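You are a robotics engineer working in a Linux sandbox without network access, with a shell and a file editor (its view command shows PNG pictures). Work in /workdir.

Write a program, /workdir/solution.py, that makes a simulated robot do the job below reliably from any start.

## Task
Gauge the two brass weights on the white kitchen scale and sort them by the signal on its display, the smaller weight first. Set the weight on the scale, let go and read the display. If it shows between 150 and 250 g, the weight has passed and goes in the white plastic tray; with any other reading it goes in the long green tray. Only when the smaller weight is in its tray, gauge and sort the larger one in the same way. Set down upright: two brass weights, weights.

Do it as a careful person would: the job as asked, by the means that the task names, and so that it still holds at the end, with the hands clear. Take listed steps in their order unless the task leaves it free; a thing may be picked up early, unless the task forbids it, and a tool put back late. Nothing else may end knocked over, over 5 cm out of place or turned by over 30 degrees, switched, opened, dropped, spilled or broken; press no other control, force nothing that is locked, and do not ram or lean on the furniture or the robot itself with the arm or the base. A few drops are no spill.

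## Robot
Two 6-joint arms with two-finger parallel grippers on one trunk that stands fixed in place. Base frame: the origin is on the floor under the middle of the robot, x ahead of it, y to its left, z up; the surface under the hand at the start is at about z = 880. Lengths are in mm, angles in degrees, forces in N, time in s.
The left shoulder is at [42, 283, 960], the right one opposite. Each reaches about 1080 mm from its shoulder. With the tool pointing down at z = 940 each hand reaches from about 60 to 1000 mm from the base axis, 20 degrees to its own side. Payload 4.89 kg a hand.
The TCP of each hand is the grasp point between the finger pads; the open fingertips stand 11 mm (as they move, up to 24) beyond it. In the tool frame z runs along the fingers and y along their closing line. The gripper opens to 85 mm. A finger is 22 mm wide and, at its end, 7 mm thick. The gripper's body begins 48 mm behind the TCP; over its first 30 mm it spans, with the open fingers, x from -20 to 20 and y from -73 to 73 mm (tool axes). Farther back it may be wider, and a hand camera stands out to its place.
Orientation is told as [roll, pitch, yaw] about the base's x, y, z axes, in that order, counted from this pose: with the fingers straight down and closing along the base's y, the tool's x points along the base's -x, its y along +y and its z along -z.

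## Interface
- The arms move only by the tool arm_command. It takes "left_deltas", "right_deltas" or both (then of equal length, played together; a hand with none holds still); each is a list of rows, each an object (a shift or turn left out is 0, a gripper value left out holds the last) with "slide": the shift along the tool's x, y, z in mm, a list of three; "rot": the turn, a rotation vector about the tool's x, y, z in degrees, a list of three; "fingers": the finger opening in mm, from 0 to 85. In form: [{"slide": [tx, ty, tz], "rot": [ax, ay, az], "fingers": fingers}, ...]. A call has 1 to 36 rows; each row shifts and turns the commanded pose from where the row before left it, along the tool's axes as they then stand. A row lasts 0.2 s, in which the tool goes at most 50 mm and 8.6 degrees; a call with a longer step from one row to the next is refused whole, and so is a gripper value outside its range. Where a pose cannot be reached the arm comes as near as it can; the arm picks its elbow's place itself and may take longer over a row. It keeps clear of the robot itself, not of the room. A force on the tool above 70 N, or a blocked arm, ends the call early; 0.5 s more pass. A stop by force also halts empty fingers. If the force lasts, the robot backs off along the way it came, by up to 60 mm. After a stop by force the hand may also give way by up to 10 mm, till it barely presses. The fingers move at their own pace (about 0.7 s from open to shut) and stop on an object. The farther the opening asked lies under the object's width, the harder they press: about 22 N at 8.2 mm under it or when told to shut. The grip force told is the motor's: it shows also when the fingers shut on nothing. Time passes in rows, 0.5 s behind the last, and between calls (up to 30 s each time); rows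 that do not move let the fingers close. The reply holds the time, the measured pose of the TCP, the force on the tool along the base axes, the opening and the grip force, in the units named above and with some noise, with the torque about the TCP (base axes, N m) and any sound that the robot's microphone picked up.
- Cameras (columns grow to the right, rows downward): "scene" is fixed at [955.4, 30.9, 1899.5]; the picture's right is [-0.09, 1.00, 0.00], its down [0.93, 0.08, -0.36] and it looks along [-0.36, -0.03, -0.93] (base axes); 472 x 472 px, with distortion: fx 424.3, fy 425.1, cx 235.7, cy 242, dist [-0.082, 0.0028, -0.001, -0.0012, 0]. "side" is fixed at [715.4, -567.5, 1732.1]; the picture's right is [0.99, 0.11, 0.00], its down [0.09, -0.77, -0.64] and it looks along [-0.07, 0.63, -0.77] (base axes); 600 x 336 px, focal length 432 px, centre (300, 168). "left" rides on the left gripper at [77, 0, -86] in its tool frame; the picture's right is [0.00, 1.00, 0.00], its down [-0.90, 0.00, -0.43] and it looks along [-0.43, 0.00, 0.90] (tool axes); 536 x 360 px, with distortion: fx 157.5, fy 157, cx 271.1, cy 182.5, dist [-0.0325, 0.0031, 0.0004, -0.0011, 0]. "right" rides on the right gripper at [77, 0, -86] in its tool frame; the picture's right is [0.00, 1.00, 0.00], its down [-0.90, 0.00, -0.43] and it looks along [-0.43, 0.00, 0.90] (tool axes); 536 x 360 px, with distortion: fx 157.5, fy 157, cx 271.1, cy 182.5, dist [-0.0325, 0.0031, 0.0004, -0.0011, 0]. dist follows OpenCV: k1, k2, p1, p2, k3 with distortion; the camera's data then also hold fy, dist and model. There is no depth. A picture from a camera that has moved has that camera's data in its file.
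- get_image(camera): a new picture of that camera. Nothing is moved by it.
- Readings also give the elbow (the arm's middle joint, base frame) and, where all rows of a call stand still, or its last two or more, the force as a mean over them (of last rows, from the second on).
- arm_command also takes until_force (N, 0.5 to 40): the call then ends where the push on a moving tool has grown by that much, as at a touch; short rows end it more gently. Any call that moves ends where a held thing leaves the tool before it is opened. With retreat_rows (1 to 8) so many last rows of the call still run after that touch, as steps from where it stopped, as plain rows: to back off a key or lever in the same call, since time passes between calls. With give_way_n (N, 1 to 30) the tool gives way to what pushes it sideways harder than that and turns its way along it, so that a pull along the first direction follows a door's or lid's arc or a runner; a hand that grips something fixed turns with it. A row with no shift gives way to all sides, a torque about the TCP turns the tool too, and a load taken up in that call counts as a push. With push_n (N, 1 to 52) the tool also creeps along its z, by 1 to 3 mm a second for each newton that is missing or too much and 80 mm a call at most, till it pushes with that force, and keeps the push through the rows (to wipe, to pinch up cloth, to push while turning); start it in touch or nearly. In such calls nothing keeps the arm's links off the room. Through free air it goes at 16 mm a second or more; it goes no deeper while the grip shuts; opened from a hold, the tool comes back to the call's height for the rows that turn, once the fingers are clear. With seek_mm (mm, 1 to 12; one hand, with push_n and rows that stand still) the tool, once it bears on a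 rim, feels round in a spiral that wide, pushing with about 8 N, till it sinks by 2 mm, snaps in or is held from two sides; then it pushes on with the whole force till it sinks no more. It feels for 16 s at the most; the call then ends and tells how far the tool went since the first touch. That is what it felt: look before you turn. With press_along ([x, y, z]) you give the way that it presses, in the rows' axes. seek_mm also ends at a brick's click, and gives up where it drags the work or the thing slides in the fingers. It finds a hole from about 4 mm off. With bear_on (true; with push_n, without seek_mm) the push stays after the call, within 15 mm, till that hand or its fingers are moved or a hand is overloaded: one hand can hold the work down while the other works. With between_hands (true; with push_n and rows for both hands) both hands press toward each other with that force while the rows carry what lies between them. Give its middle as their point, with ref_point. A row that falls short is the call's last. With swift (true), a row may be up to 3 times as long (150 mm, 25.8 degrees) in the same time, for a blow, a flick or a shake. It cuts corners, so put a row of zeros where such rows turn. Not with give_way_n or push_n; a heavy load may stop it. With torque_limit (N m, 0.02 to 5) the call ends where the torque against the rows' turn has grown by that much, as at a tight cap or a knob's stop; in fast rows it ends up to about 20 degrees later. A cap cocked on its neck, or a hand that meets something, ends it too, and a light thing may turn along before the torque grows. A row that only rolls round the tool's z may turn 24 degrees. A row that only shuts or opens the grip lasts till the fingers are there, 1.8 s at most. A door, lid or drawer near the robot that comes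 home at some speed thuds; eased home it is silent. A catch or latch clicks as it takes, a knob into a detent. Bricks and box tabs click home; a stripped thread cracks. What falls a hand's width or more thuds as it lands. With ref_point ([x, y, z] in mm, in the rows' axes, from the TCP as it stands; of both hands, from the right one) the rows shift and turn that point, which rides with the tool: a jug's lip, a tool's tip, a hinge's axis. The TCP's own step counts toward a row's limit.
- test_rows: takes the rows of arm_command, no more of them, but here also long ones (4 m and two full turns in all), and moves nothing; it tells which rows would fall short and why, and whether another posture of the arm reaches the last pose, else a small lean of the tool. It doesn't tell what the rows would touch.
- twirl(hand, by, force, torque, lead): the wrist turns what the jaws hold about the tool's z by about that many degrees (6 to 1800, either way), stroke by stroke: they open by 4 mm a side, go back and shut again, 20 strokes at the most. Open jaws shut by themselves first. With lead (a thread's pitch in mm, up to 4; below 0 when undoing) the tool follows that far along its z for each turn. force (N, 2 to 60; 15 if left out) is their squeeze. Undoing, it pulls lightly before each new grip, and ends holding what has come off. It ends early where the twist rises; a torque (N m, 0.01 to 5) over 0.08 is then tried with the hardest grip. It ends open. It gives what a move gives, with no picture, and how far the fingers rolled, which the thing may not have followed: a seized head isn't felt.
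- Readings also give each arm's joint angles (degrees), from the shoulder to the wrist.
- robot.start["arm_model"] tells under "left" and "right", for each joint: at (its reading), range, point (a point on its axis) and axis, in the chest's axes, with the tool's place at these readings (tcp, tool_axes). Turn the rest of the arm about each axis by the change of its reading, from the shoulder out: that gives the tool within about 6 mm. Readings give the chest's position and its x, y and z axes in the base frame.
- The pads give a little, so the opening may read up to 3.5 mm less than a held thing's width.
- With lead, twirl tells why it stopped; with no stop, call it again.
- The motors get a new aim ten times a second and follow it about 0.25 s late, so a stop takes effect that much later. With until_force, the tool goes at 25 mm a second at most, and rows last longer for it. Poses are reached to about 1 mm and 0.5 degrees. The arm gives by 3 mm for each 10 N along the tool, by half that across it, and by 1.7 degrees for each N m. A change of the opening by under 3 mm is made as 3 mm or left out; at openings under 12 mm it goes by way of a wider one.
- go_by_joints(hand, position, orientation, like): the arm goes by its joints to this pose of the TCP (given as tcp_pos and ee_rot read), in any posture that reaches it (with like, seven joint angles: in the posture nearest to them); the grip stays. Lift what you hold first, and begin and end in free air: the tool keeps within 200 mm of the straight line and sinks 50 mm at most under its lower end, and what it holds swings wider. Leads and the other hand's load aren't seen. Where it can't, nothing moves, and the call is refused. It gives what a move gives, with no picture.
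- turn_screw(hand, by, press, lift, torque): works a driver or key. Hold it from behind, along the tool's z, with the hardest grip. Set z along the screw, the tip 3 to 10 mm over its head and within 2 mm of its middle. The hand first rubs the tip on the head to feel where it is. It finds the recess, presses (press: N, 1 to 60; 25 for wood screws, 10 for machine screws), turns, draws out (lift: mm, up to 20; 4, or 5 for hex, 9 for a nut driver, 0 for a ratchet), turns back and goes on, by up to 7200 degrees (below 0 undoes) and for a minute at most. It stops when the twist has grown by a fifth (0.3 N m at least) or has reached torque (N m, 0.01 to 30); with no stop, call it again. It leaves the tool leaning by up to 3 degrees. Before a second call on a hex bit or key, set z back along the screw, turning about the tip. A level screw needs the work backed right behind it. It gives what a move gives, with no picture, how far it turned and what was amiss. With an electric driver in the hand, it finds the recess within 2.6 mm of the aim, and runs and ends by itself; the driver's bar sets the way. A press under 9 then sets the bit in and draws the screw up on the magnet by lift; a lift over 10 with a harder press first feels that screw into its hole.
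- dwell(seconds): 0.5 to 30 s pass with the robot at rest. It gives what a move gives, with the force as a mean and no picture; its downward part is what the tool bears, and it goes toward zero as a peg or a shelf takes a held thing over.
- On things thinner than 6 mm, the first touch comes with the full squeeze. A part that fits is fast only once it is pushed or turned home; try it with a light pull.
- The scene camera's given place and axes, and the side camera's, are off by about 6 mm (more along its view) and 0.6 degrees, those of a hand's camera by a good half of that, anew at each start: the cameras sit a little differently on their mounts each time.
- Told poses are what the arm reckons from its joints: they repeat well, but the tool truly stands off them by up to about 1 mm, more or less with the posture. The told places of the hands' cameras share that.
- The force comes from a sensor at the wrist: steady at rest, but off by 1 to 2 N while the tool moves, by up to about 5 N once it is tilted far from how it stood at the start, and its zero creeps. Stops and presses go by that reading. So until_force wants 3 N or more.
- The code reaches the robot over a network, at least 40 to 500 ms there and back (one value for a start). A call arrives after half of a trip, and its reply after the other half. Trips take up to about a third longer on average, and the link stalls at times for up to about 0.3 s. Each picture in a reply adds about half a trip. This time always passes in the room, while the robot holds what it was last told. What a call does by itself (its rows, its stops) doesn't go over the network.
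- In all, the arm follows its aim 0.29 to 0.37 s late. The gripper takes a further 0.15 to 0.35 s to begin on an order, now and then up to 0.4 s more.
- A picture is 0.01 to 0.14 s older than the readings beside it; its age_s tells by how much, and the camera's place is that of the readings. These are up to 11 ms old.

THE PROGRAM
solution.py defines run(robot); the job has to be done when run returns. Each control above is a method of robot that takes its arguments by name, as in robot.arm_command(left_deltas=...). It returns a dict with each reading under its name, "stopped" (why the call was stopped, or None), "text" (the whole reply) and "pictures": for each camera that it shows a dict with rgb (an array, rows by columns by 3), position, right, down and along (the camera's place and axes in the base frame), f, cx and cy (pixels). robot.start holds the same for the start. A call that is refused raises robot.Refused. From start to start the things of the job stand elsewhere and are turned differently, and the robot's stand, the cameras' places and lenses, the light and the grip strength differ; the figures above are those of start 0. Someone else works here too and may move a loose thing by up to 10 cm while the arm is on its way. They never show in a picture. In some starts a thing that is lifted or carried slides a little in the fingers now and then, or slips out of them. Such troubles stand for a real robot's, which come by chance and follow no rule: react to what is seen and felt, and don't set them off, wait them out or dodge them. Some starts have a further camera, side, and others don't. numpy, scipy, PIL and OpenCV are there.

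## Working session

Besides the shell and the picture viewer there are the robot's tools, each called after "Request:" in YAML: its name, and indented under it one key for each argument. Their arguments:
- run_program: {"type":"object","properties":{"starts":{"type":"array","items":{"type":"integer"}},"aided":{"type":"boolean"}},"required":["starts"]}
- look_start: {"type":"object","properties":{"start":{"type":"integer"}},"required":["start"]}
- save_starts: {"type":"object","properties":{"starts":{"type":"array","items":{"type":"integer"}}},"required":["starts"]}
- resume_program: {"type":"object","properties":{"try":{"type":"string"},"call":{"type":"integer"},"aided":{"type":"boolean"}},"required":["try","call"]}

Start 0 reads:
time_s: 0.0
left_tcp_pos: [514.4, 223.2, 1197.0]
left_ee_rot: [0.0, 0.0, 0.0]
left_wrist_force: [0.0, 0.0, 0.0]
left_moment: [0.0, 0.0, 0.0]
left_grip_width: 85.2
left_finger_force: 0.1
left_joint angles: [7.7, -1.5, 0.0, 83.6, 82.0, 90.0, 7.7]
left_elbow: [48.0, 414.9, 1385.0]
right_tcp_pos: [551.5, -275.7, 1126.8]
right_ee_rot: [0.0, 0.0, 0.0]
right_wrist_force: [0.0, 0.0, 0.0]
right_moment: [0.0, 0.0, 0.0]
right_grip_width: 85.2
right_finger_force: 0.1
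right_joint angles: [1.2, 0.4, 0.0, 92.0, 92.4, 90.0, 1.2]
right_elbow: [62.9, -413.2, 1385.0]
chest position: [0.3, 0.0, 960.0]
chest axes: [[1.0, -0.0002, 0.0], [0.0002, 1.0, 0.0], [0.0, 0.0, 1.0]]
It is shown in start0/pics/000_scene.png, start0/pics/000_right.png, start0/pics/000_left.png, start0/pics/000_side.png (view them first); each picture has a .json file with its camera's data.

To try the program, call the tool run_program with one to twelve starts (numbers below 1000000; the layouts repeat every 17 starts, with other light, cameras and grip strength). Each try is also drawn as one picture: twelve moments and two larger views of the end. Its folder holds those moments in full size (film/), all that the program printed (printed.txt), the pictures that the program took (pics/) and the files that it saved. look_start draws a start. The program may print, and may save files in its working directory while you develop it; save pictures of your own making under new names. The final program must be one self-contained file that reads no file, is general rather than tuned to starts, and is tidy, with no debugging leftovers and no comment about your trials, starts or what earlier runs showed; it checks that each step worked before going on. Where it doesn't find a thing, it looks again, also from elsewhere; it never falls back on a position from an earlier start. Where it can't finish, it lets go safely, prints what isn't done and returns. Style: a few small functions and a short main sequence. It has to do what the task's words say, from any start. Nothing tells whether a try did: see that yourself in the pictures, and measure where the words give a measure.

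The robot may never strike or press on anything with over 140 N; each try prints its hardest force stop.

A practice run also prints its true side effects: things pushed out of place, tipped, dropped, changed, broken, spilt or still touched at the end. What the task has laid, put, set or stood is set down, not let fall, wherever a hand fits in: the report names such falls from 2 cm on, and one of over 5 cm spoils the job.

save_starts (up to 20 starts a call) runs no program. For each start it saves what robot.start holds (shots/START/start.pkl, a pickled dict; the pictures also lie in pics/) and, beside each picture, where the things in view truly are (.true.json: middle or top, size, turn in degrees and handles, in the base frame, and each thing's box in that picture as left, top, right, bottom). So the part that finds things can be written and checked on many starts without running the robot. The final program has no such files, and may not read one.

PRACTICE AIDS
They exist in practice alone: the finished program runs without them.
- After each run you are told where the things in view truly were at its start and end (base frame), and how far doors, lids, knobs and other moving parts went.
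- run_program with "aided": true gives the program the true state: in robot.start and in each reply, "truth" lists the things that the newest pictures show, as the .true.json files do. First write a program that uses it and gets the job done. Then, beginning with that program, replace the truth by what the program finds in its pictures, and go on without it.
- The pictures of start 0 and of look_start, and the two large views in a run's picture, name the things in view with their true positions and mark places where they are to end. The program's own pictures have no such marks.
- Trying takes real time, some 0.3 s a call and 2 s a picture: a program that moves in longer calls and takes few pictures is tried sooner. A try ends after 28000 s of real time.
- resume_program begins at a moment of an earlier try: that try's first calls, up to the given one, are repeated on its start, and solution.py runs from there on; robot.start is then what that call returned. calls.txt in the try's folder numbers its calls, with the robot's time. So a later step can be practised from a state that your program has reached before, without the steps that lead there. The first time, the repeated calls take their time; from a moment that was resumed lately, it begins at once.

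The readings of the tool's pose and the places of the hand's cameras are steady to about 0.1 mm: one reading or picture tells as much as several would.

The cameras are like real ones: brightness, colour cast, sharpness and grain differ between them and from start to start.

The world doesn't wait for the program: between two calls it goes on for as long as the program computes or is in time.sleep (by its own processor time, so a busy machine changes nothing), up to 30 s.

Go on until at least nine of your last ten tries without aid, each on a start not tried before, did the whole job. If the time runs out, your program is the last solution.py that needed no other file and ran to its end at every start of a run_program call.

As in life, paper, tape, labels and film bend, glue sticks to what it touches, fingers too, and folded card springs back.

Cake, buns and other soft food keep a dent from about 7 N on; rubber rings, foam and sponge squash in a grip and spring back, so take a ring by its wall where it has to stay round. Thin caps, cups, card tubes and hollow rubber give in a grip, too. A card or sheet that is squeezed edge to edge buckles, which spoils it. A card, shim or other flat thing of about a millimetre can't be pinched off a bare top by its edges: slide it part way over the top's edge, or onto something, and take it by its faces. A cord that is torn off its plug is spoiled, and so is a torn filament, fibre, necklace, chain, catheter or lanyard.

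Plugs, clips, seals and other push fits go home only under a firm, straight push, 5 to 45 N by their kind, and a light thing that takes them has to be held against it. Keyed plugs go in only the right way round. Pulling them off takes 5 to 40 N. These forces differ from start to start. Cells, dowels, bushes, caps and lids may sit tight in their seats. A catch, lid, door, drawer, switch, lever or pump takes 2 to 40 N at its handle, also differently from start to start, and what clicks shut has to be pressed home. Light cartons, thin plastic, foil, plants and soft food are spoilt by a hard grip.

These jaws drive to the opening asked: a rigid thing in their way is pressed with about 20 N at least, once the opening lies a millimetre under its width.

```bash
cd /workdir; ls -laR . | head -50; for f in start0/pics/*.json; do echo $f; cat $f; echo; done
```

```text
.:
total 16
drwxr-xr-x  4 agent agent 4096 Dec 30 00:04 .
drwxr-xr-x 22 root  root  4096 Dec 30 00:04 ..
drwxr-xr-x  2 agent agent 4096 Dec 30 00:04 pics
drwxr-xr-x  3 agent agent 4096 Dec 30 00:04 start0

./pics:
total 8
drwxr-xr-x 2 agent agent 4096 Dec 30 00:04 .
drwxr-xr-x 4 agent agent 4096 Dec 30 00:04 ..

./start0:
total 12
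drwxr-xr-x 3 agent agent 4096 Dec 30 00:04 .
drwxr-xr-x 4 agent agent 4096 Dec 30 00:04 ..
drwxr-xr-x 2 agent agent 4096 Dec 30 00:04 pics

./start0/pics:
total 1208
drwxr-xr-x 2 agent agent   4096 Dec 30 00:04 .
drwxr-xr-x 3 agent agent   4096 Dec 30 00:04 ..
-rw-r--r-- 1 agent agent    273 Jan  1  1970 000_left.json
-rw-r--r-- 1 agent agent 290217 Jan  1  1970 000_left.png
-rw-r--r-- 1 agent agent    273 Jan  1  1970 000_right.json
-rw-r--r-- 1 agent agent 277332 Jan  1  1970 000_right.png
-rw-r--r-- 1 agent agent    272 Jan  1  1970 000_scene.json
-rw-r--r-- 1 agent agent 315467 Jan  1  1970 000_scene.png
-rw-r--r-- 1 agent agent    195 Jan  1  1970 000_side.json
-rw-r--r-- 1 agent agent 321455 Jan  1  1970 000_side.png
start0/pics/000_left.json
{"position": [437.7, 223.9, 1283.6], "right": [-0.001, 1.0, -0.0011], "down": [0.9027, 0.0014, 0.4304], "along": [0.4304, -0.0006, -0.9027], "f": 157.5, "cx": 271.1, "cy": 182.5, "fy": 157.0, "dist": [-0.0325, 0.0031, 0.0004, -0.0011, 0], "model": "radial", "age_s": 0.024}
start0/pics/000_right.json
{"position": [475.1, -276.9, 1212.9], "right": [-0.0015, 1.0, -0.0012], "down": [0.9024, 0.0018, 0.431], "along": [0.431, -0.0005, -0.9024], "f": 157.5, "cx": 271.1, "cy": 182.5, "fy": 157.0, "dist": [-0.0325, 0.0031, 0.0004, -0.0011, 0], "model": "radial", "age_s": 0.049}
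start0/pics/000_scene.json
{"position": [955.4, 30.9, 1899.5], "right": [-0.0857, 0.9963, 0.0], "down": [0.9291, 0.0799, -0.361], "along": [-0.3597, -0.0309, -0.9326], "f": 424.3, "cx": 235.7, "cy": 242.0, "fy": 425.1, "dist": [-0.082, 0.0028, -0.001, -0.0012, 0], "model": "radial", "age_s": 0.054}
start0/pics/000_side.json
{"position": [715.4, -567.5, 1732.1], "right": [0.9939, 0.1107, 0.0], "down": [0.0853, -0.7663, -0.6368], "along": [-0.0705, 0.6329, -0.771], "f": 431.8, "cx": 300.0, "cy": 168.0, "age_s": 0.036}
```

View /workdir/start0/pics/000_scene.png

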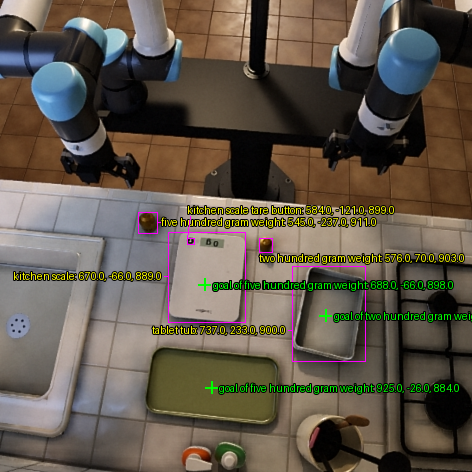

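View /workdir/start0/pics/000_right.png

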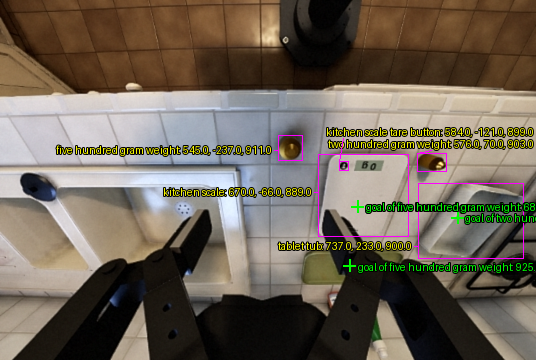

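View /workdir/start0/pics/000_left.png

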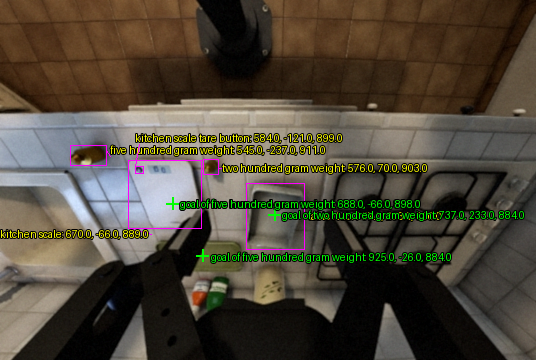

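View /workdir/start0/pics/000_side.png

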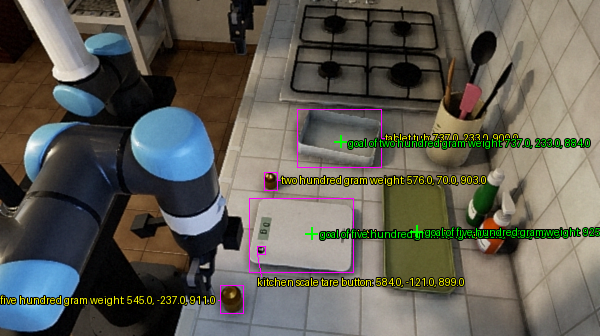

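Request:
save_starts:
  starts: [0,1,2,3,4,5,6,7,8,9,10,11,12,13,14,15,16]

```text
shots/0: start.pkl, pics/000_scene.true.json, pics/000_right.true.json, pics/000_left.true.json, pics/000_side.true.json
shots/1: start.pkl, pics/000_scene.true.json, pics/000_right.true.json, pics/000_left.true.json, pics/000_side.true.json
shots/2: start.pkl, pics/000_scene.true.json, pics/000_right.true.json, pics/000_left.true.json, pics/000_side.true.json
shots/3: start.pkl, pics/000_scene.true.json, pics/000_right.true.json, pics/000_left.true.json, pics/000_side.true.json
shots/4: start.pkl, pics/000_scene.true.json, pics/000_right.true.json, pics/000_left.true.json, pics/000_side.true.json
shots/5: start.pkl, pics/000_scene.true.json, pics/000_right.true.json, pics/000_left.true.json, pics/000_side.true.json
shots/6: start.pkl, pics/000_scene.true.json, pics/000_right.true.json, pics/000_left.true.json, pics/000_side.true.json
shots/7: start.pkl, pics/000_scene.true.json, pics/000_right.true.json, pics/000_left.true.json, pics/000_side.true.json
shots/8: start.pkl, pics/000_scene.true.json, pics/000_right.true.json, pics/000_left.true.json, pics/000_side.true.json
shots/9: start.pkl, pics/000_scene.true.json, pics/000_right.true.json, pics/000_left.true.json, pics/000_side.true.json
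shots/10: start.pkl, pics/000_scene.true.json, pics/000_right.true.json, pics/000_left.true.json, pics/000_side.true.json
shots/11: start.pkl, pics/000_scene.true.json, pics/000_right.true.json, pics/000_left.true.json, pics/000_side.true.json
shots/12: start.pkl, pics/000_scene.true.json, pics/000_right.true.json, pics/000_left.true.json, pics/000_side.true.json
shots/13: start.pkl, pics/000_scene.true.json, pics/000_right.true.json, pics/000_left.true.json, pics/000_side.true.json
shots/14: start.pkl, pics/000_scene.true.json, pics/000_right.true.json, pics/000_left.true.json, pics/000_side.true.json
shots/15: start.pkl, pics/000_scene.true.json, pics/000_right.true.json, pics/000_left.true.json, pics/000_side.true.json
shots/16: start.pkl, pics/000_scene.true.json, pics/000_right.true.json, pics/000_left.true.json, pics/000_side.true.json
```

```bash
cd /workdir; python3 -V; python3 -c "import cv2,scipy,numpy,PIL;print(cv2.__version__,scipy.__version__,numpy.__version__,PIL.__version__)"; nproc; free -g; pip list 2>/dev/null | head -50
```

```text
Python 3.13.15
4.12.0 1.16.1 2.3.5 12.3.0
2
               total        used        free      shared  buff/cache   available
Mem:               3           0           3           0           0           3
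Swap:              0           0           0
```

```bash
cd /workdir; ls shots/0 shots/0/pics; cat shots/0/pics/000_scene.true.json; echo; python3 -c "
import pickle
s=pickle.load(open('shots/0/start.pkl','rb'))
for k,v in s.items():
    if k=='pictures':
        for c,p in v.items(): print(c,{a:(b if a!='rgb' else b.shape) for a,b in p.items()})
    else: print(k,repr(v))
"
```

```text
shots/0:
pics
start.pkl

shots/0/pics:
000_left.json
000_left.png
000_left.true.json
000_right.json
000_right.png
000_right.true.json
000_scene.json
000_scene.png
000_scene.true.json
000_side.json
000_side.png
000_side.true.json
{"time_s": 0.0, "things": [{"name": "two hundred gram weight", "centre": [576.0, 70.0, 903.0], "size": [31.0, 31.0, 45.0], "yaw": 168.0, "tilt": 0, "foot_top_z": [880.0, 925.0], "box": [259, 238, 272, 252]}, {"name": "kitchen scale pan", "top": [688.0, -66.0, 898.0], "size": [146.0, 140.0], "yaw": -90.0}, {"name": "tablet tub", "top": [737.0, 233.0, 884.0], "size": [194.0, 134.0], "yaw": -9.0}, {"name": "five hundred gram weight", "centre": [545.0, -237.0, 911.0], "size": [42.0, 42.0, 61.0], "yaw": 84.0, "tilt": 0, "foot_top_z": [880.0, 941.0], "box": [138, 212, 157, 233]}, {"name": "sponge dish", "top": [925.0, -26.0, 884.0], "size": [292.0, 142.0], "yaw": -90.0}, {"name": "kitchen scale tare button", "centre": [584.0, -121.0, 899.0], "handles": [[584.0, -121.0, 901.0]], "moves": "slides", "axis": [0.0, 0.0, -1.0], "now": -0.0, "shut_open": [0.0, 2.0], "box": [187, 238, 194, 244]}, {"name": "kitchen scale", "centre": [670.0, -66.0, 889.0], "size": [170.0, 220.0, 18.0], "yaw": -90.0, "tilt": 0, "foot_top_z": [880.0, 898.0], "box": [168, 232, 245, 322]}, {"name": "tablet tub", "centre": [737.0, 233.0, 900.0], "size": [200.0, 140.0, 40.0], "yaw": -9.0, "tilt": 0,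 "foot_top_z": [880.0, 920.0], "box": [292, 266, 365, 361]}]}
stopped None
text 'time_s: 0.0\nleft_tcp_pos: [514.4, 223.2, 1197.0]\nleft_ee_rot: [0.0, 0.0, 0.0]\nleft_wrist_force: [0.0, 0.0, 0.0]\nleft_moment: [0.0, 0.0, 0.0]\nleft_grip_width: 85.2\nleft_finger_force: 0.1\nleft_joint angles: [7.7, -1.5, 0.0, 83.6, 82.0, 90.0, 7.7]\nleft_elbow: [48.0, 414.9, 1385.0]\nright_tcp_pos: [551.5, -275.7, 1126.8]\nright_ee_rot: [0.0, 0.0, 0.0]\nright_wrist_force: [0.0, 0.0, 0.0]\nright_moment: [0.0, 0.0, 0.0]\nright_grip_width: 85.2\nright_finger_force: 0.1\nright_joint angles: [1.2, 0.4, 0.0, 92.0, 92.4, 90.0, 1.2]\nright_elbow: [62.9, -413.2, 1385.0]\nchest position: [0.3, 0.0, 960.0]\nchest axes: [[1.0, -0.0002, 0.0], [0.0002, 1.0, 0.0], [0.0, 0.0, 1.0]]'
time_s 0.0
left_tcp_pos [514.4, 223.2, 1197.0]
left_ee_rot [0.0, 0.0, 0.0]
left_wrist_force [0.0, 0.0, 0.0]
left_moment [0.0, 0.0, 0.0]
left_grip_width 85.2
left_finger_force 0.1
left_joint angles [7.7, -1.5, 0.0, 83.6, 82.0, 90.0, 7.7]
left_elbow [48.0, 414.9, 1385.0]
right_tcp_pos [551.5, -275.7, 1126.8]
right_ee_rot [0.0, 0.0, 0.0]
right_wrist_force [0.0, 0.0, 0.0]
right_moment [0.0, 0.0, 0.0]
right_grip_width 85.2
right_finger_force 0.1
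right_joint angles [1.2, 0.4, 0.0, 92.0, 92.4, 90.0, 1.2]
right_elbow [62.9, -413.2, 1385.0]
chest position [0.3, 0.0, 960.0]
chest axes [[1.0, -0.0002, 0.0], [0.0002, 1.0, 0.0], [0.0, 0.0, 1.0]]
scene {'position': array([ 955.4,   30.9, 1899.5]), 'right': array([-0.0857,  0.9963,  0.    ]), 'down': array([ 0.9291,  0.0799, -0.361 ]), 'along': array([-0.3597, -0.0309, -0.9326]), 'f': 424.3, 'cx': 235.7, 'cy': 242.0, 'fy': 425.1, 'dist': array([-0.082 ,  0.0028, -0.001 , -0.0012,  0.    ]), 'model': 'radial', 'age_s': 0.054, 'rgb': (472, 472, 3)}
right {'position': array([ 475.1, -276.9, 1212.9]), 'right': array([-0.0015,  1.    , -0.0012]), 'down': array([0.9024, 0.0018, 0.431 ]), 'along': array([ 4.310e-01, -5.000e-04, -9.024e-01]), 'f': 157.5, 'cx': 271.1, 'cy': 182.5, 'fy': 157.0, 'dist': array([-0.0325,  0.0031,  0.0004, -0.0011,  0.    ]), 'model': 'radial', 'age_s': 0.049, 'rgb': (360, 536, 3)}
left {'position': array([ 437.7,  223.9, 1283.6]), 'right': array([-0.001 ,  1.    , -0.0011]), 'down': array([0.9027, 0.0014, 0.4304]), 'along': array([ 4.304e-01, -6.000e-04, -9.027e-01]), 'f': 157.5, 'cx': 271.1, 'cy': 182.5, 'fy': 157.0, 'dist': array([-0.0325,  0.0031,  0.0004, -0.0011,  0.    ]), 'model': 'radial', 'age_s': 0.024, 'rgb': (360, 536, 3)}
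side {'position': array([ 715.4, -567.5, 1732.1]), 'right': array([0.9939, 0.1107, 0.    ]), 'down': array([ 0.0853, -0.7663, -0.6368]), 'along': array([-0.0705,  0.6329, -0.771 ]), 'f': 431.8, 'cx': 300.0, 'cy': 168.0, 'age_s': 0.036, 'rgb': (336, 600, 3)}
arm_model {'left': {'at': [7.69, -1.55, 0.0, 83.58, 81.99, 89.99, 7.69], 'range': [[-170.0, 170.0], [-95.0, 112.0], [0.0, 0.0], [2.0, 164.0], [-66.0, 273.0], [-170.0, 170.0], [-175.0, 175.0]], 'point': [[60.0, 420.0, 0.0], [41.5, 283.2, 0.0], [41.5, 283.2, 0.0], [47.7, 414.6, 424.8], [432.4, 362.7, 479.2], [415.4, 236.8, 479.2], [514.4, 223.4, 379.2]], 'axis': [[0.0, 0.0, -1.0], [0.1338, 0.991, 0.0], [0.0, 0.0, 0.0], [0.1338, 0.991, 0.0], [-0.1338, -0.991, 0.0], [0.991, -0.1338, -0.0006], [0.0007, 0.0002, 1.0]], 'slides': [False, False, False, False, False, False, False], 'tcp': [514.4, 223.4, 237.1], 'tool_axes': [[-1.0, -0.0001, 0.0007], [-0.0001, 1.0, -0.0002], [-0.0007, -0.0002, -1.0]]}, 'right': {'at': [1.21, 0.37, 0.0, 91.99, 92.38, 89.99, 1.19], 'range': [[-170.0, 170.0], [-95.0, 112.0], [0.0, 0.0], [2.0, 164.0], [-66.0, 273.0], [-170.0, 170.0], [-175.0, 175.0]], 'point': [[60.0, -420.0, 0.0], [57.1, -282.0, 0.0], [57.1, -282.0, 0.0], [62.6, -412.9, 425.0], [454.2, -404.6, 408.9], [451.5, -277.7, 408.9], [551.5, -275.5, 308.9]], 'axis': [[0.0, 0.0, 1.0], [-0.0212, 0.9998, 0.0], [0.0, 0.0, 0.0], [-0.0212, 0.9998, 0.0], [0.0212, -0.9998, 0.0], [-0.9998, -0.0212, -0.0003], [0.0003, 0.0002, -1.0]], 'slides': [False, False, False, False, False, False, False], 'tcp': [551.5, -275.5, 166.8], 'tool_axes': [[-1.0, -0.0005, -0.0003], [-0.0005, 1.0, 0.0002], [0.0003, 0.0002, -1.0]]}}
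```

```bash
cd /workdir; mkdir -p dev; cat > dev/ls.py <<'E'
import pickle,json,sys,glob
import numpy as np, cv2
for i in sorted(int(p.split('/')[1]) for p in glob.glob('shots/*')):
    s=pickle.load(open(f'shots/{i}/start.pkl','rb'))
    print(i,list(s['pictures']),'L',s['left_tcp_pos'],s['left_ee_rot'],'R',s['right_tcp_pos'],s['right_ee_rot'],'chest',s['chest position'], s['pictures']['scene']['position'],s['pictures']['scene']['f'],s['pictures']['scene']['rgb'].shape,s['pictures']['left']['f'],s['pictures']['left']['rgb'].shape)
    t=json.load(open(f'shots/{i}/pics/000_scene.true.json'))
    for th in sorted(t['things'],key=lambda a:a['name']):
        print('    ',th['name'],th.get('centre',th.get('top')),th.get('size'),th.get('yaw'))
E
python3 dev/ls.py
```

```text
0 ['scene', 'right', 'left', 'side'] L [514.4, 223.2, 1197.0] [0.0, 0.0, 0.0] R [551.5, -275.7, 1126.8] [0.0, 0.0, 0.0] chest [0.3, 0.0, 960.0] [ 955.4   30.9 1899.5] 424.3 (472, 472, 3) 157.5 (360, 536, 3)
     five hundred gram weight [545.0, -237.0, 911.0] [42.0, 42.0, 61.0] 84.0
     kitchen scale [670.0, -66.0, 889.0] [170.0, 220.0, 18.0] -90.0
     kitchen scale pan [688.0, -66.0, 898.0] [146.0, 140.0] -90.0
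     kitchen scale tare button [584.0, -121.0, 899.0] None None
     sponge dish [925.0, -26.0, 884.0] [292.0, 142.0] -90.0
     tablet tub [737.0, 233.0, 884.0] [194.0, 134.0] -9.0
     tablet tub [737.0, 233.0, 900.0] [200.0, 140.0, 40.0] -9.0
     two hundred gram weight [576.0, 70.0, 903.0] [31.0, 31.0, 45.0] 168.0
1 ['scene', 'right', 'left', 'side'] L [520.5, 207.6, 1118.5] [0.1, 0.0, -0.1] R [520.7, -205.6, 1204.9] [0.0, 0.0, 0.0] chest [-0.0, 0.0, 960.0] [ 872.5   39.6 1950.8] 455.1 (472, 472, 3) 157.5 (360, 536, 3)
     five hundred gram weight [558.0, -280.0, 911.0] [42.0, 42.0, 61.0] -6.0
     kitchen scale [670.0, -146.0, 889.0] [170.0, 220.0, 18.0] -90.0
     kitchen scale pan [688.0, -146.0, 898.0] [146.0, 140.0] -90.0
     kitchen scale tare button [584.0, -201.0, 899.0] None None
     sponge dish [925.0, -106.0, 884.0] [292.0, 142.0] -90.0
     tablet tub [754.0, 234.0, 884.0] [194.0, 134.0] 35.0
     tablet tub [754.0, 234.0, 900.0] [200.0, 140.0, 40.0] 35.0
     two hundred gram weight [579.0, 167.0, 903.0] [31.0, 31.0, 45.0] 14.0
2 ['scene', 'right', 'left', 'side'] L [533.1, 358.4, 1171.8] [0.0, -0.1, 0.1] R [455.6, -131.2, 1213.9] [0.0, 0.0, 0.0] chest [-0.0, -0.0, 960.0] [ 709.2   38.3 1971.8] 352.2 (472, 472, 3) 157.5 (360, 536, 3)
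     five hundred gram weight [573.0, -86.0, 911.0] [42.0, 42.0, 61.0] -161.0
     kitchen scale [720.0, 69.0, 889.0] [170.0, 220.0, 18.0] -90.0
     kitchen scale pan [738.0, 69.0, 898.0] [146.0, 140.0] -90.0
     kitchen scale tare button [634.0, 14.0, 899.0] None None
     sponge dish [986.0, 51.0, 884.0] [292.0, 142.0] 86.0
     tablet tub [749.0, 243.0, 884.0] [194.0, 134.0] -2.0
     tablet tub [749.0, 243.0, 900.0] [200.0, 140.0, 40.0] -2.0
     two hundred gram weight [578.0, 375.0, 903.0] [31.0, 31.0, 45.0] -41.0
3 ['scene', 'right', 'left', 'side'] L [485.4, 280.3, 1162.2] [0.0, 0.0, 0.0] R [536.0, -163.9, 1158.0] [-0.1, 0.1, -0.1] chest [0.0, 0.0, 960.0] [ 900.9  -95.  1886.2] 398.8 (472, 472, 3) 157.5 (360, 536, 3)
     five hundred gram weight [552.0, -124.0, 911.0] [42.0, 42.0, 61.0] -155.0
     kitchen scale [653.0, 20.0, 889.0] [170.0, 220.0, 18.0] -90.0
     kitchen scale pan [671.0, 20.0, 898.0] [146.0, 140.0] -90.0
     kitchen scale tare button [567.0, -35.0, 899.0] None None
     sponge dish [908.0, 60.0, 884.0] [292.0, 142.0] -90.0
     tablet tub [675.0, 255.0, 884.0] [194.0, 134.0] 95.0
     tablet tub [675.0, 255.0, 900.0] [200.0, 140.0, 40.0] 95.0
     two hundred gram weight [556.0, 309.0, 903.0] [31.0, 31.0, 45.0] 48.0
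4 ['scene', 'right', 'left', 'side'] L [385.5, 41.3, 1224.4] [0.1, -0.1, -0.3] R [565.9, -350.1, 1121.7] [0.0, 0.0, 0.0] chest [0.1, 0.0, 960.1] [ 710.1 -438.  2248.9] 583.4 (472, 472, 3) 157.5 (360, 536, 3)
     five hundred gram weight [520.0, -423.0, 911.0] [42.0, 42.0, 61.0] -90.0
     kitchen scale [620.0, -223.0, 889.0] [170.0, 220.0, 18.0] -90.0
     kitchen scale pan [638.0, -223.0, 898.0] [146.0, 140.0] -90.0
     kitchen scale tare button [534.0, -278.0, 899.0] None None
     sponge dish [875.0, -183.0, 884.0] [292.0, 142.0] -90.0
     sponge dish [875.0, -183.0, 887.0] [300.0, 150.0, 14.0] -90.0
     tablet tub [569.0, 140.0, 884.0] [194.0, 134.0] 76.0
     tablet tub [569.0, 140.0, 900.0] [200.0, 140.0, 40.0] 76.0
     two hundred gram weight [539.0, -53.0, 903.0] [31.0, 31.0, 45.0] -74.0
5 ['scene', 'right', 'left', 'side'] L [516.6, 217.6, 1140.4] [0.0, 0.0, 0.0] R [504.7, -244.3, 1207.7] [0.0, -0.1, 0.0] chest [-0.0, 0.1, 960.1] [ 759.4  -98.4 2051.6] 365.4 (472, 472, 3) 157.5 (360, 536, 3)
     five hundred gram weight [480.0, -309.0, 911.0] [42.0, 42.0, 61.0] 103.0
     kitchen scale [605.0, -30.0, 889.0] [170.0, 220.0, 18.0] -90.0
     kitchen scale pan [623.0, -30.0, 898.0] [146.0, 140.0] -90.0
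     kitchen scale tare button [519.0, -85.0, 899.0] None None
     pastry spatula [945.0, 223.0, 1022.0] [11.0, 35.0, 270.0] -110.0
     sponge dish [908.0, -190.0, 884.0] [292.0, 142.0] 158.0
     tablet tub [653.0, 241.0, 884.0] [194.0, 134.0] -82.0
     tablet tub [653.0, 241.0, 900.0] [200.0, 140.0, 40.0] -82.0
     tasting spoon [920.0, 273.0, 1027.0] [11.0, 36.0, 280.0] 160.0
     two hundred gram weight [470.0, 198.0, 903.0] [31.0, 31.0, 45.0] 116.0
6 ['scene', 'right', 'left', 'side'] L [449.1, 152.9, 1221.6] [0.0, 0.0, 0.0] R [497.1, -259.0, 1139.3] [0.0, 0.0, 0.0] chest [0.1, -0.0, 960.1] [ 630.7  110.3 1994.2] 395.4 (472, 472, 3) 157.5 (360, 536, 3)
     dishwasher power button [426.0, 276.0, 795.0] None None
     five hundred gram weight [567.0, -275.0, 911.0] [42.0, 42.0, 61.0] 125.0
     kitchen scale [670.0, -145.0, 889.0] [170.0, 220.0, 18.0] -90.0
     kitchen scale pan [688.0, -145.0, 898.0] [146.0, 140.0] -90.0
     kitchen scale tare button [584.0, -200.0, 899.0] None None
     sponge dish [927.0, -115.0, 884.0] [292.0, 142.0] 83.0
     tablet tub [586.0, 256.0, 884.0] [194.0, 134.0] -72.0
     tablet tub [586.0, 256.0, 900.0] [200.0, 140.0, 40.0] -72.0
     two hundred gram weight [568.0, 107.0, 903.0] [31.0, 31.0, 45.0] -173.0
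7 ['scene', 'right', 'left', 'side'] L [460.8, 114.1, 1210.0] [0.0, 0.0, 0.0] R [479.5, -290.5, 1207.1] [0.0, 0.0, 0.0] chest [-0.0, -0.0, 959.9] [ 724.1 -199.5 1990.5] 381.3 (472, 472, 3) 157.5 (360, 536, 3)
     five hundred gram weight [568.0, -305.0, 911.0] [42.0, 42.0, 61.0] 53.0
     kitchen scale [670.0, -175.0, 889.0] [170.0, 220.0, 18.0] -90.0
     kitchen scale pan [688.0, -175.0, 898.0] [146.0, 140.0] -90.0
     kitchen scale tare button [584.0, -230.0, 899.0] None None
     sponge dish [936.0, -191.0, 884.0] [292.0, 142.0] 94.0
     tablet tub [705.0, 276.0, 884.0] [194.0, 134.0] -180.0
     tablet tub [705.0, 276.0, 900.0] [200.0, 140.0, 40.0] -180.0
     two hundred gram weight [607.0, -57.0, 903.0] [31.0, 31.0, 45.0] -177.0
8 ['scene', 'right', 'left', 'side'] L [578.4, 166.9, 1143.2] [0.0, 0.0, 0.0] R [574.3, -236.5, 1159.5] [0.0, 0.1, 0.0] chest [0.1, 0.0, 960.1] [ 718.   147.6 1998.1] 426.5 (472, 472, 3) 157.5 (360, 536, 3)
     five hundred gram weight [581.0, -264.0, 911.0] [42.0, 42.0, 61.0] 75.0
     kitchen scale [720.0, -86.0, 889.0] [170.0, 220.0, 18.0] -90.0
     kitchen scale pan [738.0, -86.0, 898.0] [146.0, 140.0] -90.0
     kitchen scale tare button [634.0, -141.0, 899.0] None None
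     sponge dish [980.0, -84.0, 884.0] [292.0, 142.0] -98.0
     tablet tub [710.0, 246.0, 884.0] [194.0, 134.0] 51.0
     tablet tub [710.0, 246.0, 900.0] [200.0, 140.0, 40.0] 51.0
     two hundred gram weight [565.0, 72.0, 903.0] [31.0, 31.0, 45.0] -136.0
9 ['scene', 'right', 'left', 'side'] L [533.3, 171.7, 1158.0] [0.0, 0.0, 0.0] R [515.4, -220.7, 1161.4] [0.0, 0.0, -0.1] chest [0.0, 0.0, 960.0] [ 761.  -469.9 2204.1] 540.4 (472, 472, 3) 157.5 (360, 536, 3)
     dishwasher power button [426.0, 276.0, 795.0] None None
     five hundred gram weight [492.0, -260.0, 911.0] [42.0, 42.0, 61.0] 2.0
     kitchen scale [635.0, -30.0, 889.0] [170.0, 220.0, 18.0] -90.0
     kitchen scale pan [653.0, -30.0, 898.0] [146.0, 140.0] -90.0
     kitchen scale tare button [549.0, -85.0, 899.0] None None
     sponge dish [890.0, 10.0, 884.0] [292.0, 142.0] -90.0
     tablet tub [660.0, 170.0, 884.0] [194.0, 134.0] -169.0
     tablet tub [660.0, 170.0, 900.0] [200.0, 140.0, 40.0] -169.0
     tasting spoon [950.0, 273.0, 1027.0] [11.0, 36.0, 280.0] 160.0
     two hundred gram weight [484.0, 48.0, 903.0] [31.0, 31.0, 45.0] -138.0
10 ['scene', 'right', 'left', 'side'] L [468.8, 72.4, 1125.7] [-0.2, 0.3, 0.2] R [518.3, -450.0, 1222.2] [0.0, 0.0, 0.0] chest [0.1, -0.1, 959.8] [ 807.1 -105.4 1948.2] 374.8 (472, 472, 3) 157.5 (360, 536, 3)
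     five hundred gram weight [488.0, -364.0, 911.0] [42.0, 42.0, 61.0] 83.0
     kitchen scale [620.0, -225.0, 889.0] [170.0, 220.0, 18.0] -90.0
     kitchen scale pan [638.0, -225.0, 898.0] [146.0, 140.0] -90.0
     kitchen scale tare button [534.0, -280.0, 899.0] None None
     sponge dish [849.0, -184.0, 884.0] [292.0, 142.0] 81.0
     tablet tub [590.0, 170.0, 884.0] [194.0, 134.0] -124.0
     tablet tub [590.0, 170.0, 900.0] [200.0, 140.0, 40.0] -124.0
     two hundred gram weight [514.0, -65.0, 903.0] [31.0, 31.0, 45.0] 79.0
11 ['scene', 'right', 'left', 'side'] L [513.8, 225.0, 1220.1] [0.0, 0.0, 0.0] R [524.9, -196.2, 1135.9] [0.0, 0.0, 0.0] chest [-0.0, 0.0, 960.0] [ 663.6  182.4 1908.6] 420.5 (472, 472, 3) 157.5 (360, 536, 3)
     dishwasher power button [476.0, 276.0, 795.0] None None
     five hundred gram weight [596.0, -260.0, 911.0] [42.0, 42.0, 61.0] 122.0
     kitchen scale [679.0, -30.0, 889.0] [170.0, 220.0, 18.0] -90.0
     kitchen scale pan [697.0, -30.0, 898.0] [146.0, 140.0] -90.0
     kitchen scale tare button [593.0, -85.0, 899.0] None None
     sponge dish [934.0, 10.0, 884.0] [292.0, 142.0] -90.0
     tablet tub [717.0, 191.0, 884.0] [194.0, 134.0] 170.0
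     tablet tub [717.0, 191.0, 900.0] [200.0, 140.0, 40.0] 170.0
     two hundred gram weight [572.0, 102.0, 903.0] [31.0, 31.0, 45.0] 78.0
12 ['scene', 'right', 'left', 'side'] L [550.6, 101.9, 1119.9] [0.1, 0.1, -0.2] R [574.9, -299.8, 1143.5] [-0.2, 0.0, 0.0] chest [-0.1, 0.0, 959.9] [ 811.5  -41.4 1942.3] 438.7 (472, 472, 3) 157.5 (360, 536, 3)
     dishwasher power button [476.0, 326.0, 795.0] None None
     dishwasher start button [476.0, -34.0, 795.0] None None
     five hundred gram weight [620.0, -359.0, 911.0] [42.0, 42.0, 61.0] -90.0
     kitchen scale [720.0, -159.0, 889.0] [170.0, 220.0, 18.0] -90.0
     kitchen scale pan [738.0, -159.0, 898.0] [146.0, 140.0] -90.0
     kitchen scale tare button [634.0, -214.0, 899.0] None None
     sponge dish [975.0, -119.0, 884.0] [292.0, 142.0] -90.0
     tablet tub [829.0, 176.0, 884.0] [194.0, 134.0] 177.0
     tablet tub [829.0, 176.0, 900.0] [200.0, 140.0, 40.0] 177.0
     two hundred gram weight [617.0, 10.0, 903.0] [31.0, 31.0, 45.0] 14.0
13 ['scene', 'right', 'left', 'side'] L [493.0, 266.9, 1167.9] [0.0, 0.0, 0.1] R [506.5, -240.1, 1198.7] [0.0, 0.0, 0.0] chest [-0.1, -0.2, 960.0] [ 815.6   98.4 1899.5] 440.2 (472, 472, 3) 157.5 (360, 536, 3)
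     five hundred gram weight [647.0, -205.0, 911.0] [42.0, 42.0, 61.0] 52.0
     kitchen scale [697.0, -30.0, 889.0] [170.0, 220.0, 18.0] -90.0
     kitchen scale pan [715.0, -30.0, 898.0] [146.0, 140.0] -90.0
     kitchen scale tare button [611.0, -85.0, 899.0] None None
     sponge dish [952.0, 10.0, 884.0] [292.0, 142.0] -90.0
     tablet tub [743.0, 192.0, 884.0] [194.0, 134.0] 92.0
     tablet tub [743.0, 192.0, 900.0] [200.0, 140.0, 40.0] 92.0
     two hundred gram weight [621.0, 249.0, 903.0] [31.0, 31.0, 45.0] 84.0
14 ['scene', 'right', 'left', 'side'] L [456.7, 128.0, 1209.2] [0.0, 0.0, 0.0] R [498.7, -255.9, 1173.5] [0.0, 0.0, 0.0] chest [-0.1, -0.0, 959.8] [ 771.9  126.4 1973.2] 390.8 (472, 472, 3) 157.5 (360, 536, 3)
     five hundred gram weight [570.0, -366.0, 911.0] [42.0, 42.0, 61.0] -90.0
     kitchen scale [670.0, -166.0, 889.0] [170.0, 220.0, 18.0] -90.0
     kitchen scale pan [688.0, -166.0, 898.0] [146.0, 140.0] -90.0
     kitchen scale tare button [584.0, -221.0, 899.0] None None
     sponge dish [895.0, -129.0, 884.0] [292.0, 142.0] -80.0
     tablet tub [790.0, 275.0, 884.0] [194.0, 134.0] 115.0
     two hundred gram weight [539.0, 95.0, 903.0] [31.0, 31.0, 45.0] -58.0
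15 ['scene', 'right', 'left', 'side'] L [550.6, 105.0, 1135.2] [0.0, 0.1, 0.0] R [616.3, -405.7, 1135.8] [-0.1, 0.0, 0.0] chest [0.2, -0.1, 959.9] [ 454.3  -70.9 1905.1] 458.3 (472, 472, 3) 157.5 (360, 536, 3)
     five hundred gram weight [570.0, -398.0, 911.0] [42.0, 42.0, 61.0] -90.0
     kitchen scale [670.0, -198.0, 889.0] [170.0, 220.0, 18.0] -90.0
     kitchen scale pan [688.0, -198.0, 898.0] [146.0, 140.0] -90.0
     kitchen scale tare button [584.0, -253.0, 899.0] None None
     sponge dish [918.0, -193.0, 884.0] [292.0, 142.0] -86.0
     sponge dish [918.0, -193.0, 887.0] [300.0, 150.0, 14.0] -86.0
     tablet tub [734.0, 23.0, 884.0] [194.0, 134.0] 99.0
     tablet tub [734.0, 23.0, 900.0] [200.0, 140.0, 40.0] 99.0
     tasting spoon [985.0, 105.0, 1027.0] [11.0, 36.0, 280.0] 160.0
     two hundred gram weight [605.0, -1.0, 903.0] [31.0, 31.0, 45.0] -77.0
16 ['scene', 'right', 'left', 'side'] L [539.3, 152.0, 1149.4] [0.0, 0.2, 0.0] R [504.6, -244.0, 1184.1] [0.0, 0.0, 0.0] chest [0.1, -0.1, 960.0] [ 986.3 -167.1 1938.2] 396.3 (472, 472, 3) 157.5 (360, 536, 3)
     five hundred gram weight [572.0, -353.0, 911.0] [42.0, 42.0, 61.0] -30.0
     kitchen scale [670.0, -127.0, 889.0] [170.0, 220.0, 18.0] -90.0
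     kitchen scale pan [688.0, -127.0, 898.0] [146.0, 140.0] -90.0
     kitchen scale tare button [584.0, -182.0, 899.0] None None
     sponge dish [930.0, -177.0, 884.0] [292.0, 142.0] -82.0
     tablet tub [783.0, 221.0, 884.0] [194.0, 134.0] -163.0
     tablet tub [783.0, 221.0, 900.0] [200.0, 140.0, 40.0] -163.0
     two hundred gram weight [538.0, 23.0, 903.0] [31.0, 31.0, 45.0] -24.0
```

```bash
cd /workdir; cat > dev/mont.py <<'E'
import pickle,sys
import numpy as np, cv2
cam=sys.argv[1]; ids=[int(a) for a in sys.argv[4:]]; cols=int(sys.argv[3])
ims=[]
for i in ids:
    s=pickle.load(open(f'shots/{i}/start.pkl','rb'))
    if cam not in s['pictures']: continue
    im=s['pictures'][cam]['rgb'][:,:,::-1].copy()
    cv2.putText(im,str(i),(5,20),0,0.7,(0,255,255),2)
    ims.append(im)
H=max(i.shape[0] for i in ims);W=max(i.shape[1] for i in ims)
rows=(len(ims)+cols-1)//cols
o=np.zeros((rows*H,cols*W,3),np.uint8)
for k,im in enumerate(ims):
    r,c=divmod(k,cols);o[r*H:r*H+im.shape[0],c*W:c*W+im.shape[1]]=im
cv2.imwrite(sys.argv[2],o)
E
python3 dev/mont.py scene dev/m1.png 3 0 1 2 3 4 5 6 7 8; python3 dev/mont.py scene dev/m2.png 3 9 10 11 12 13 14 15 16
```

```text
(no output)
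```

View /workdir/dev/m1.png

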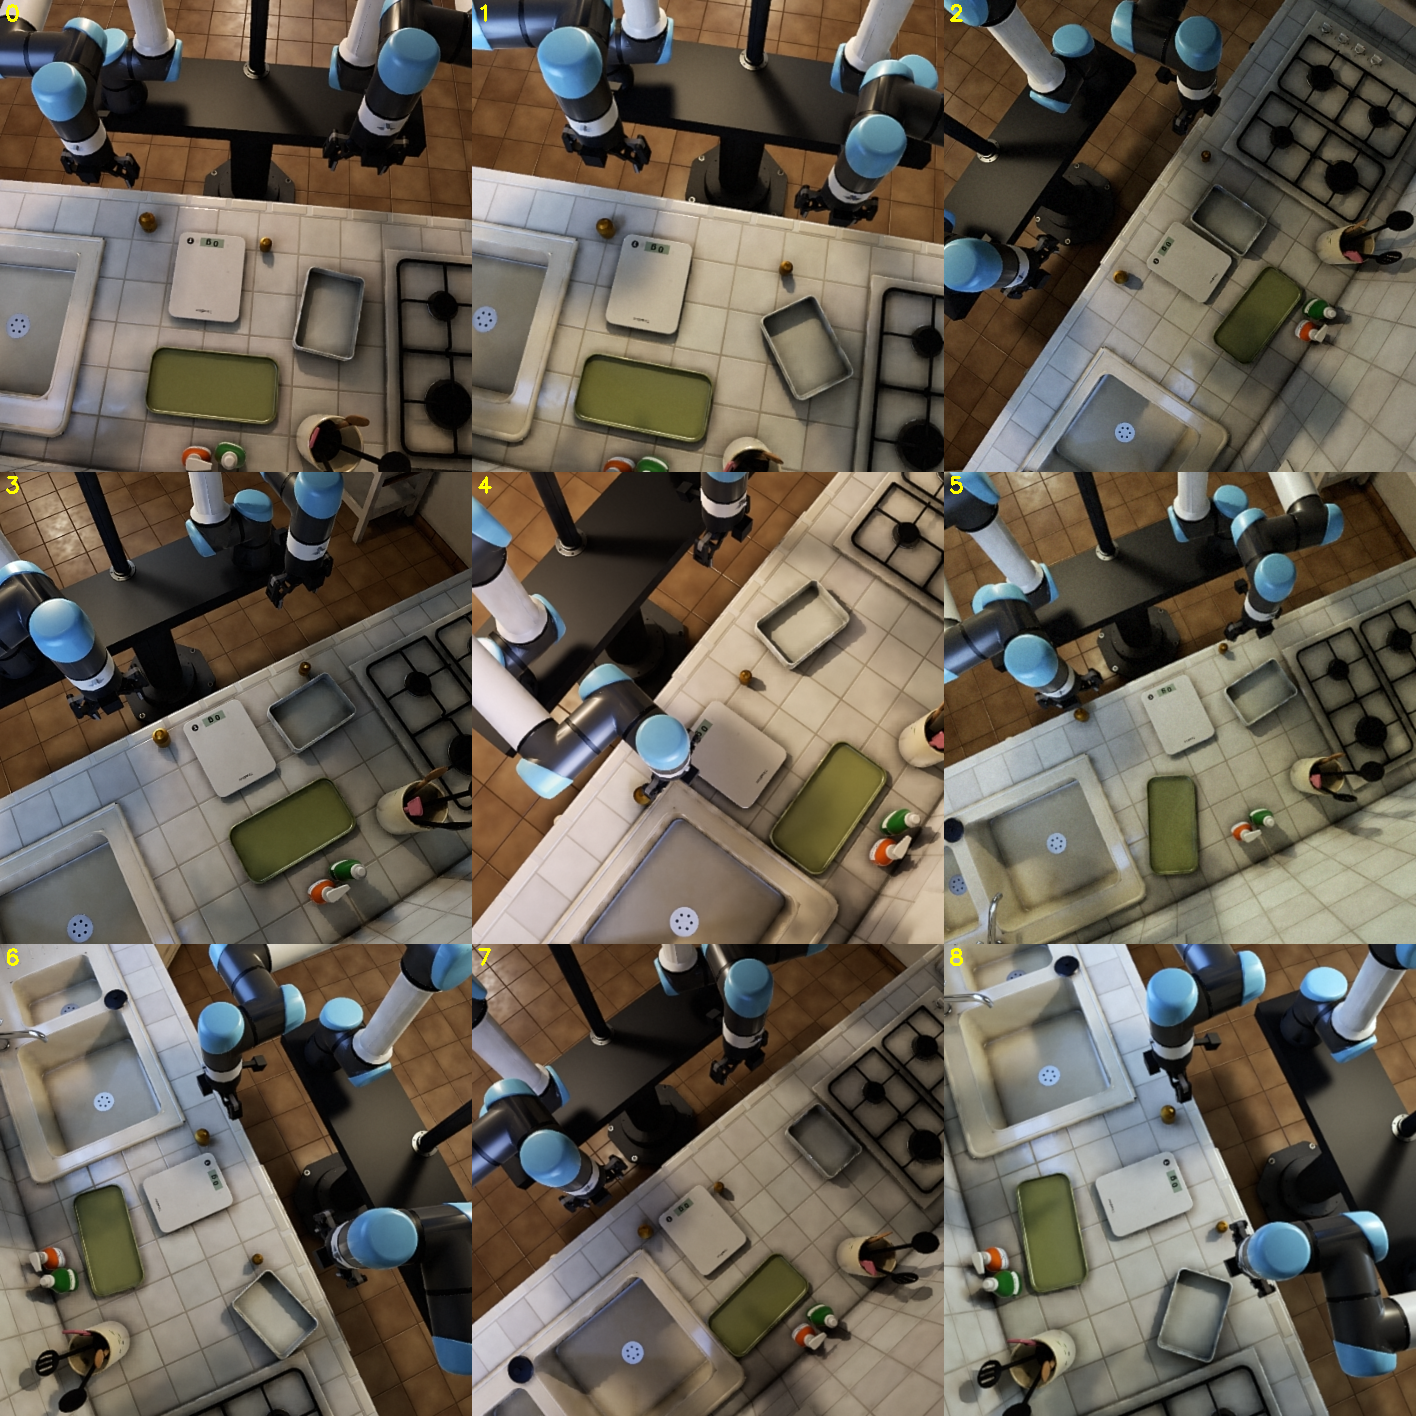

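View /workdir/dev/m2.png

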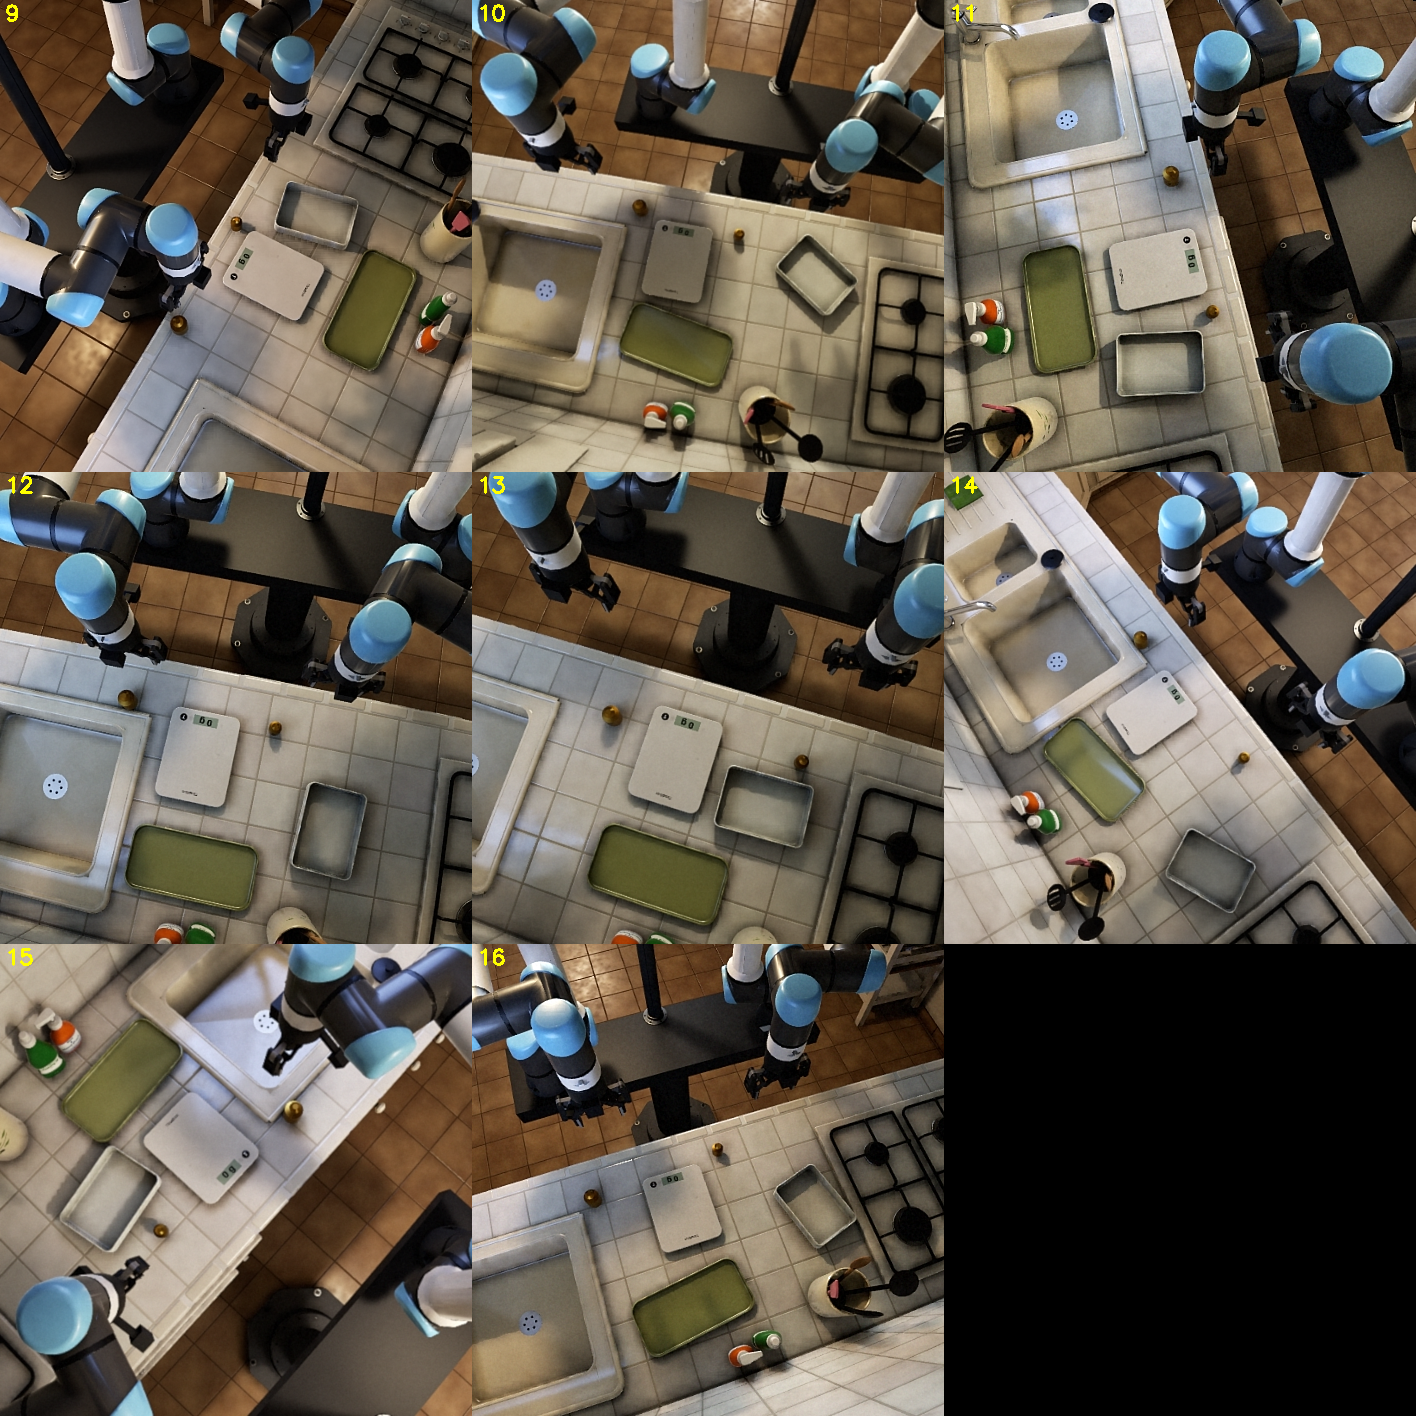

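```bash
cd /workdir; python3 dev/mont.py right dev/m1.png 3 0 1 4 5 8 12 13 15 16; python3 - <<'E'
import pickle,cv2,json,numpy as np
ims=[]
for i,c in [(0,'scene'),(0,'right'),(0,'side'),(4,'side'),(15,'scene'),(12,'right'),(1,'side'),(8,'side')]:
    s=pickle.load(open(f'shots/{i}/start.pkl','rb'))
    t=json.load(open(f'shots/{i}/pics/000_{c}.true.json'))
    im=s['pictures'][c]['rgb'][:,:,::-1]
    for n in ['five hundred gram weight','kitchen scale tare button']:
        b=[a for a in t['things'] if a['name']==n and 'box' in a]
        if not b: ims.append(np.zeros((300,300,3),np.uint8)); continue
        b=b[0]['box'];cx,cy=(b[0]+b[2])//2,(b[1]+b[3])//2
        r=25 if 'weight' in n else 40
        p=cv2.getRectSubPix(im,(2*r,2*r),(cx,cy))
        ims.append(cv2.resize(p,(300,300),interpolation=cv2.INTER_CUBIC))
cv2.imwrite('dev/m2.png',np.vstack([np.hstack(ims[k:k+4]) for k in range(0,16,4)]))
E
```

```text
(no output)
```

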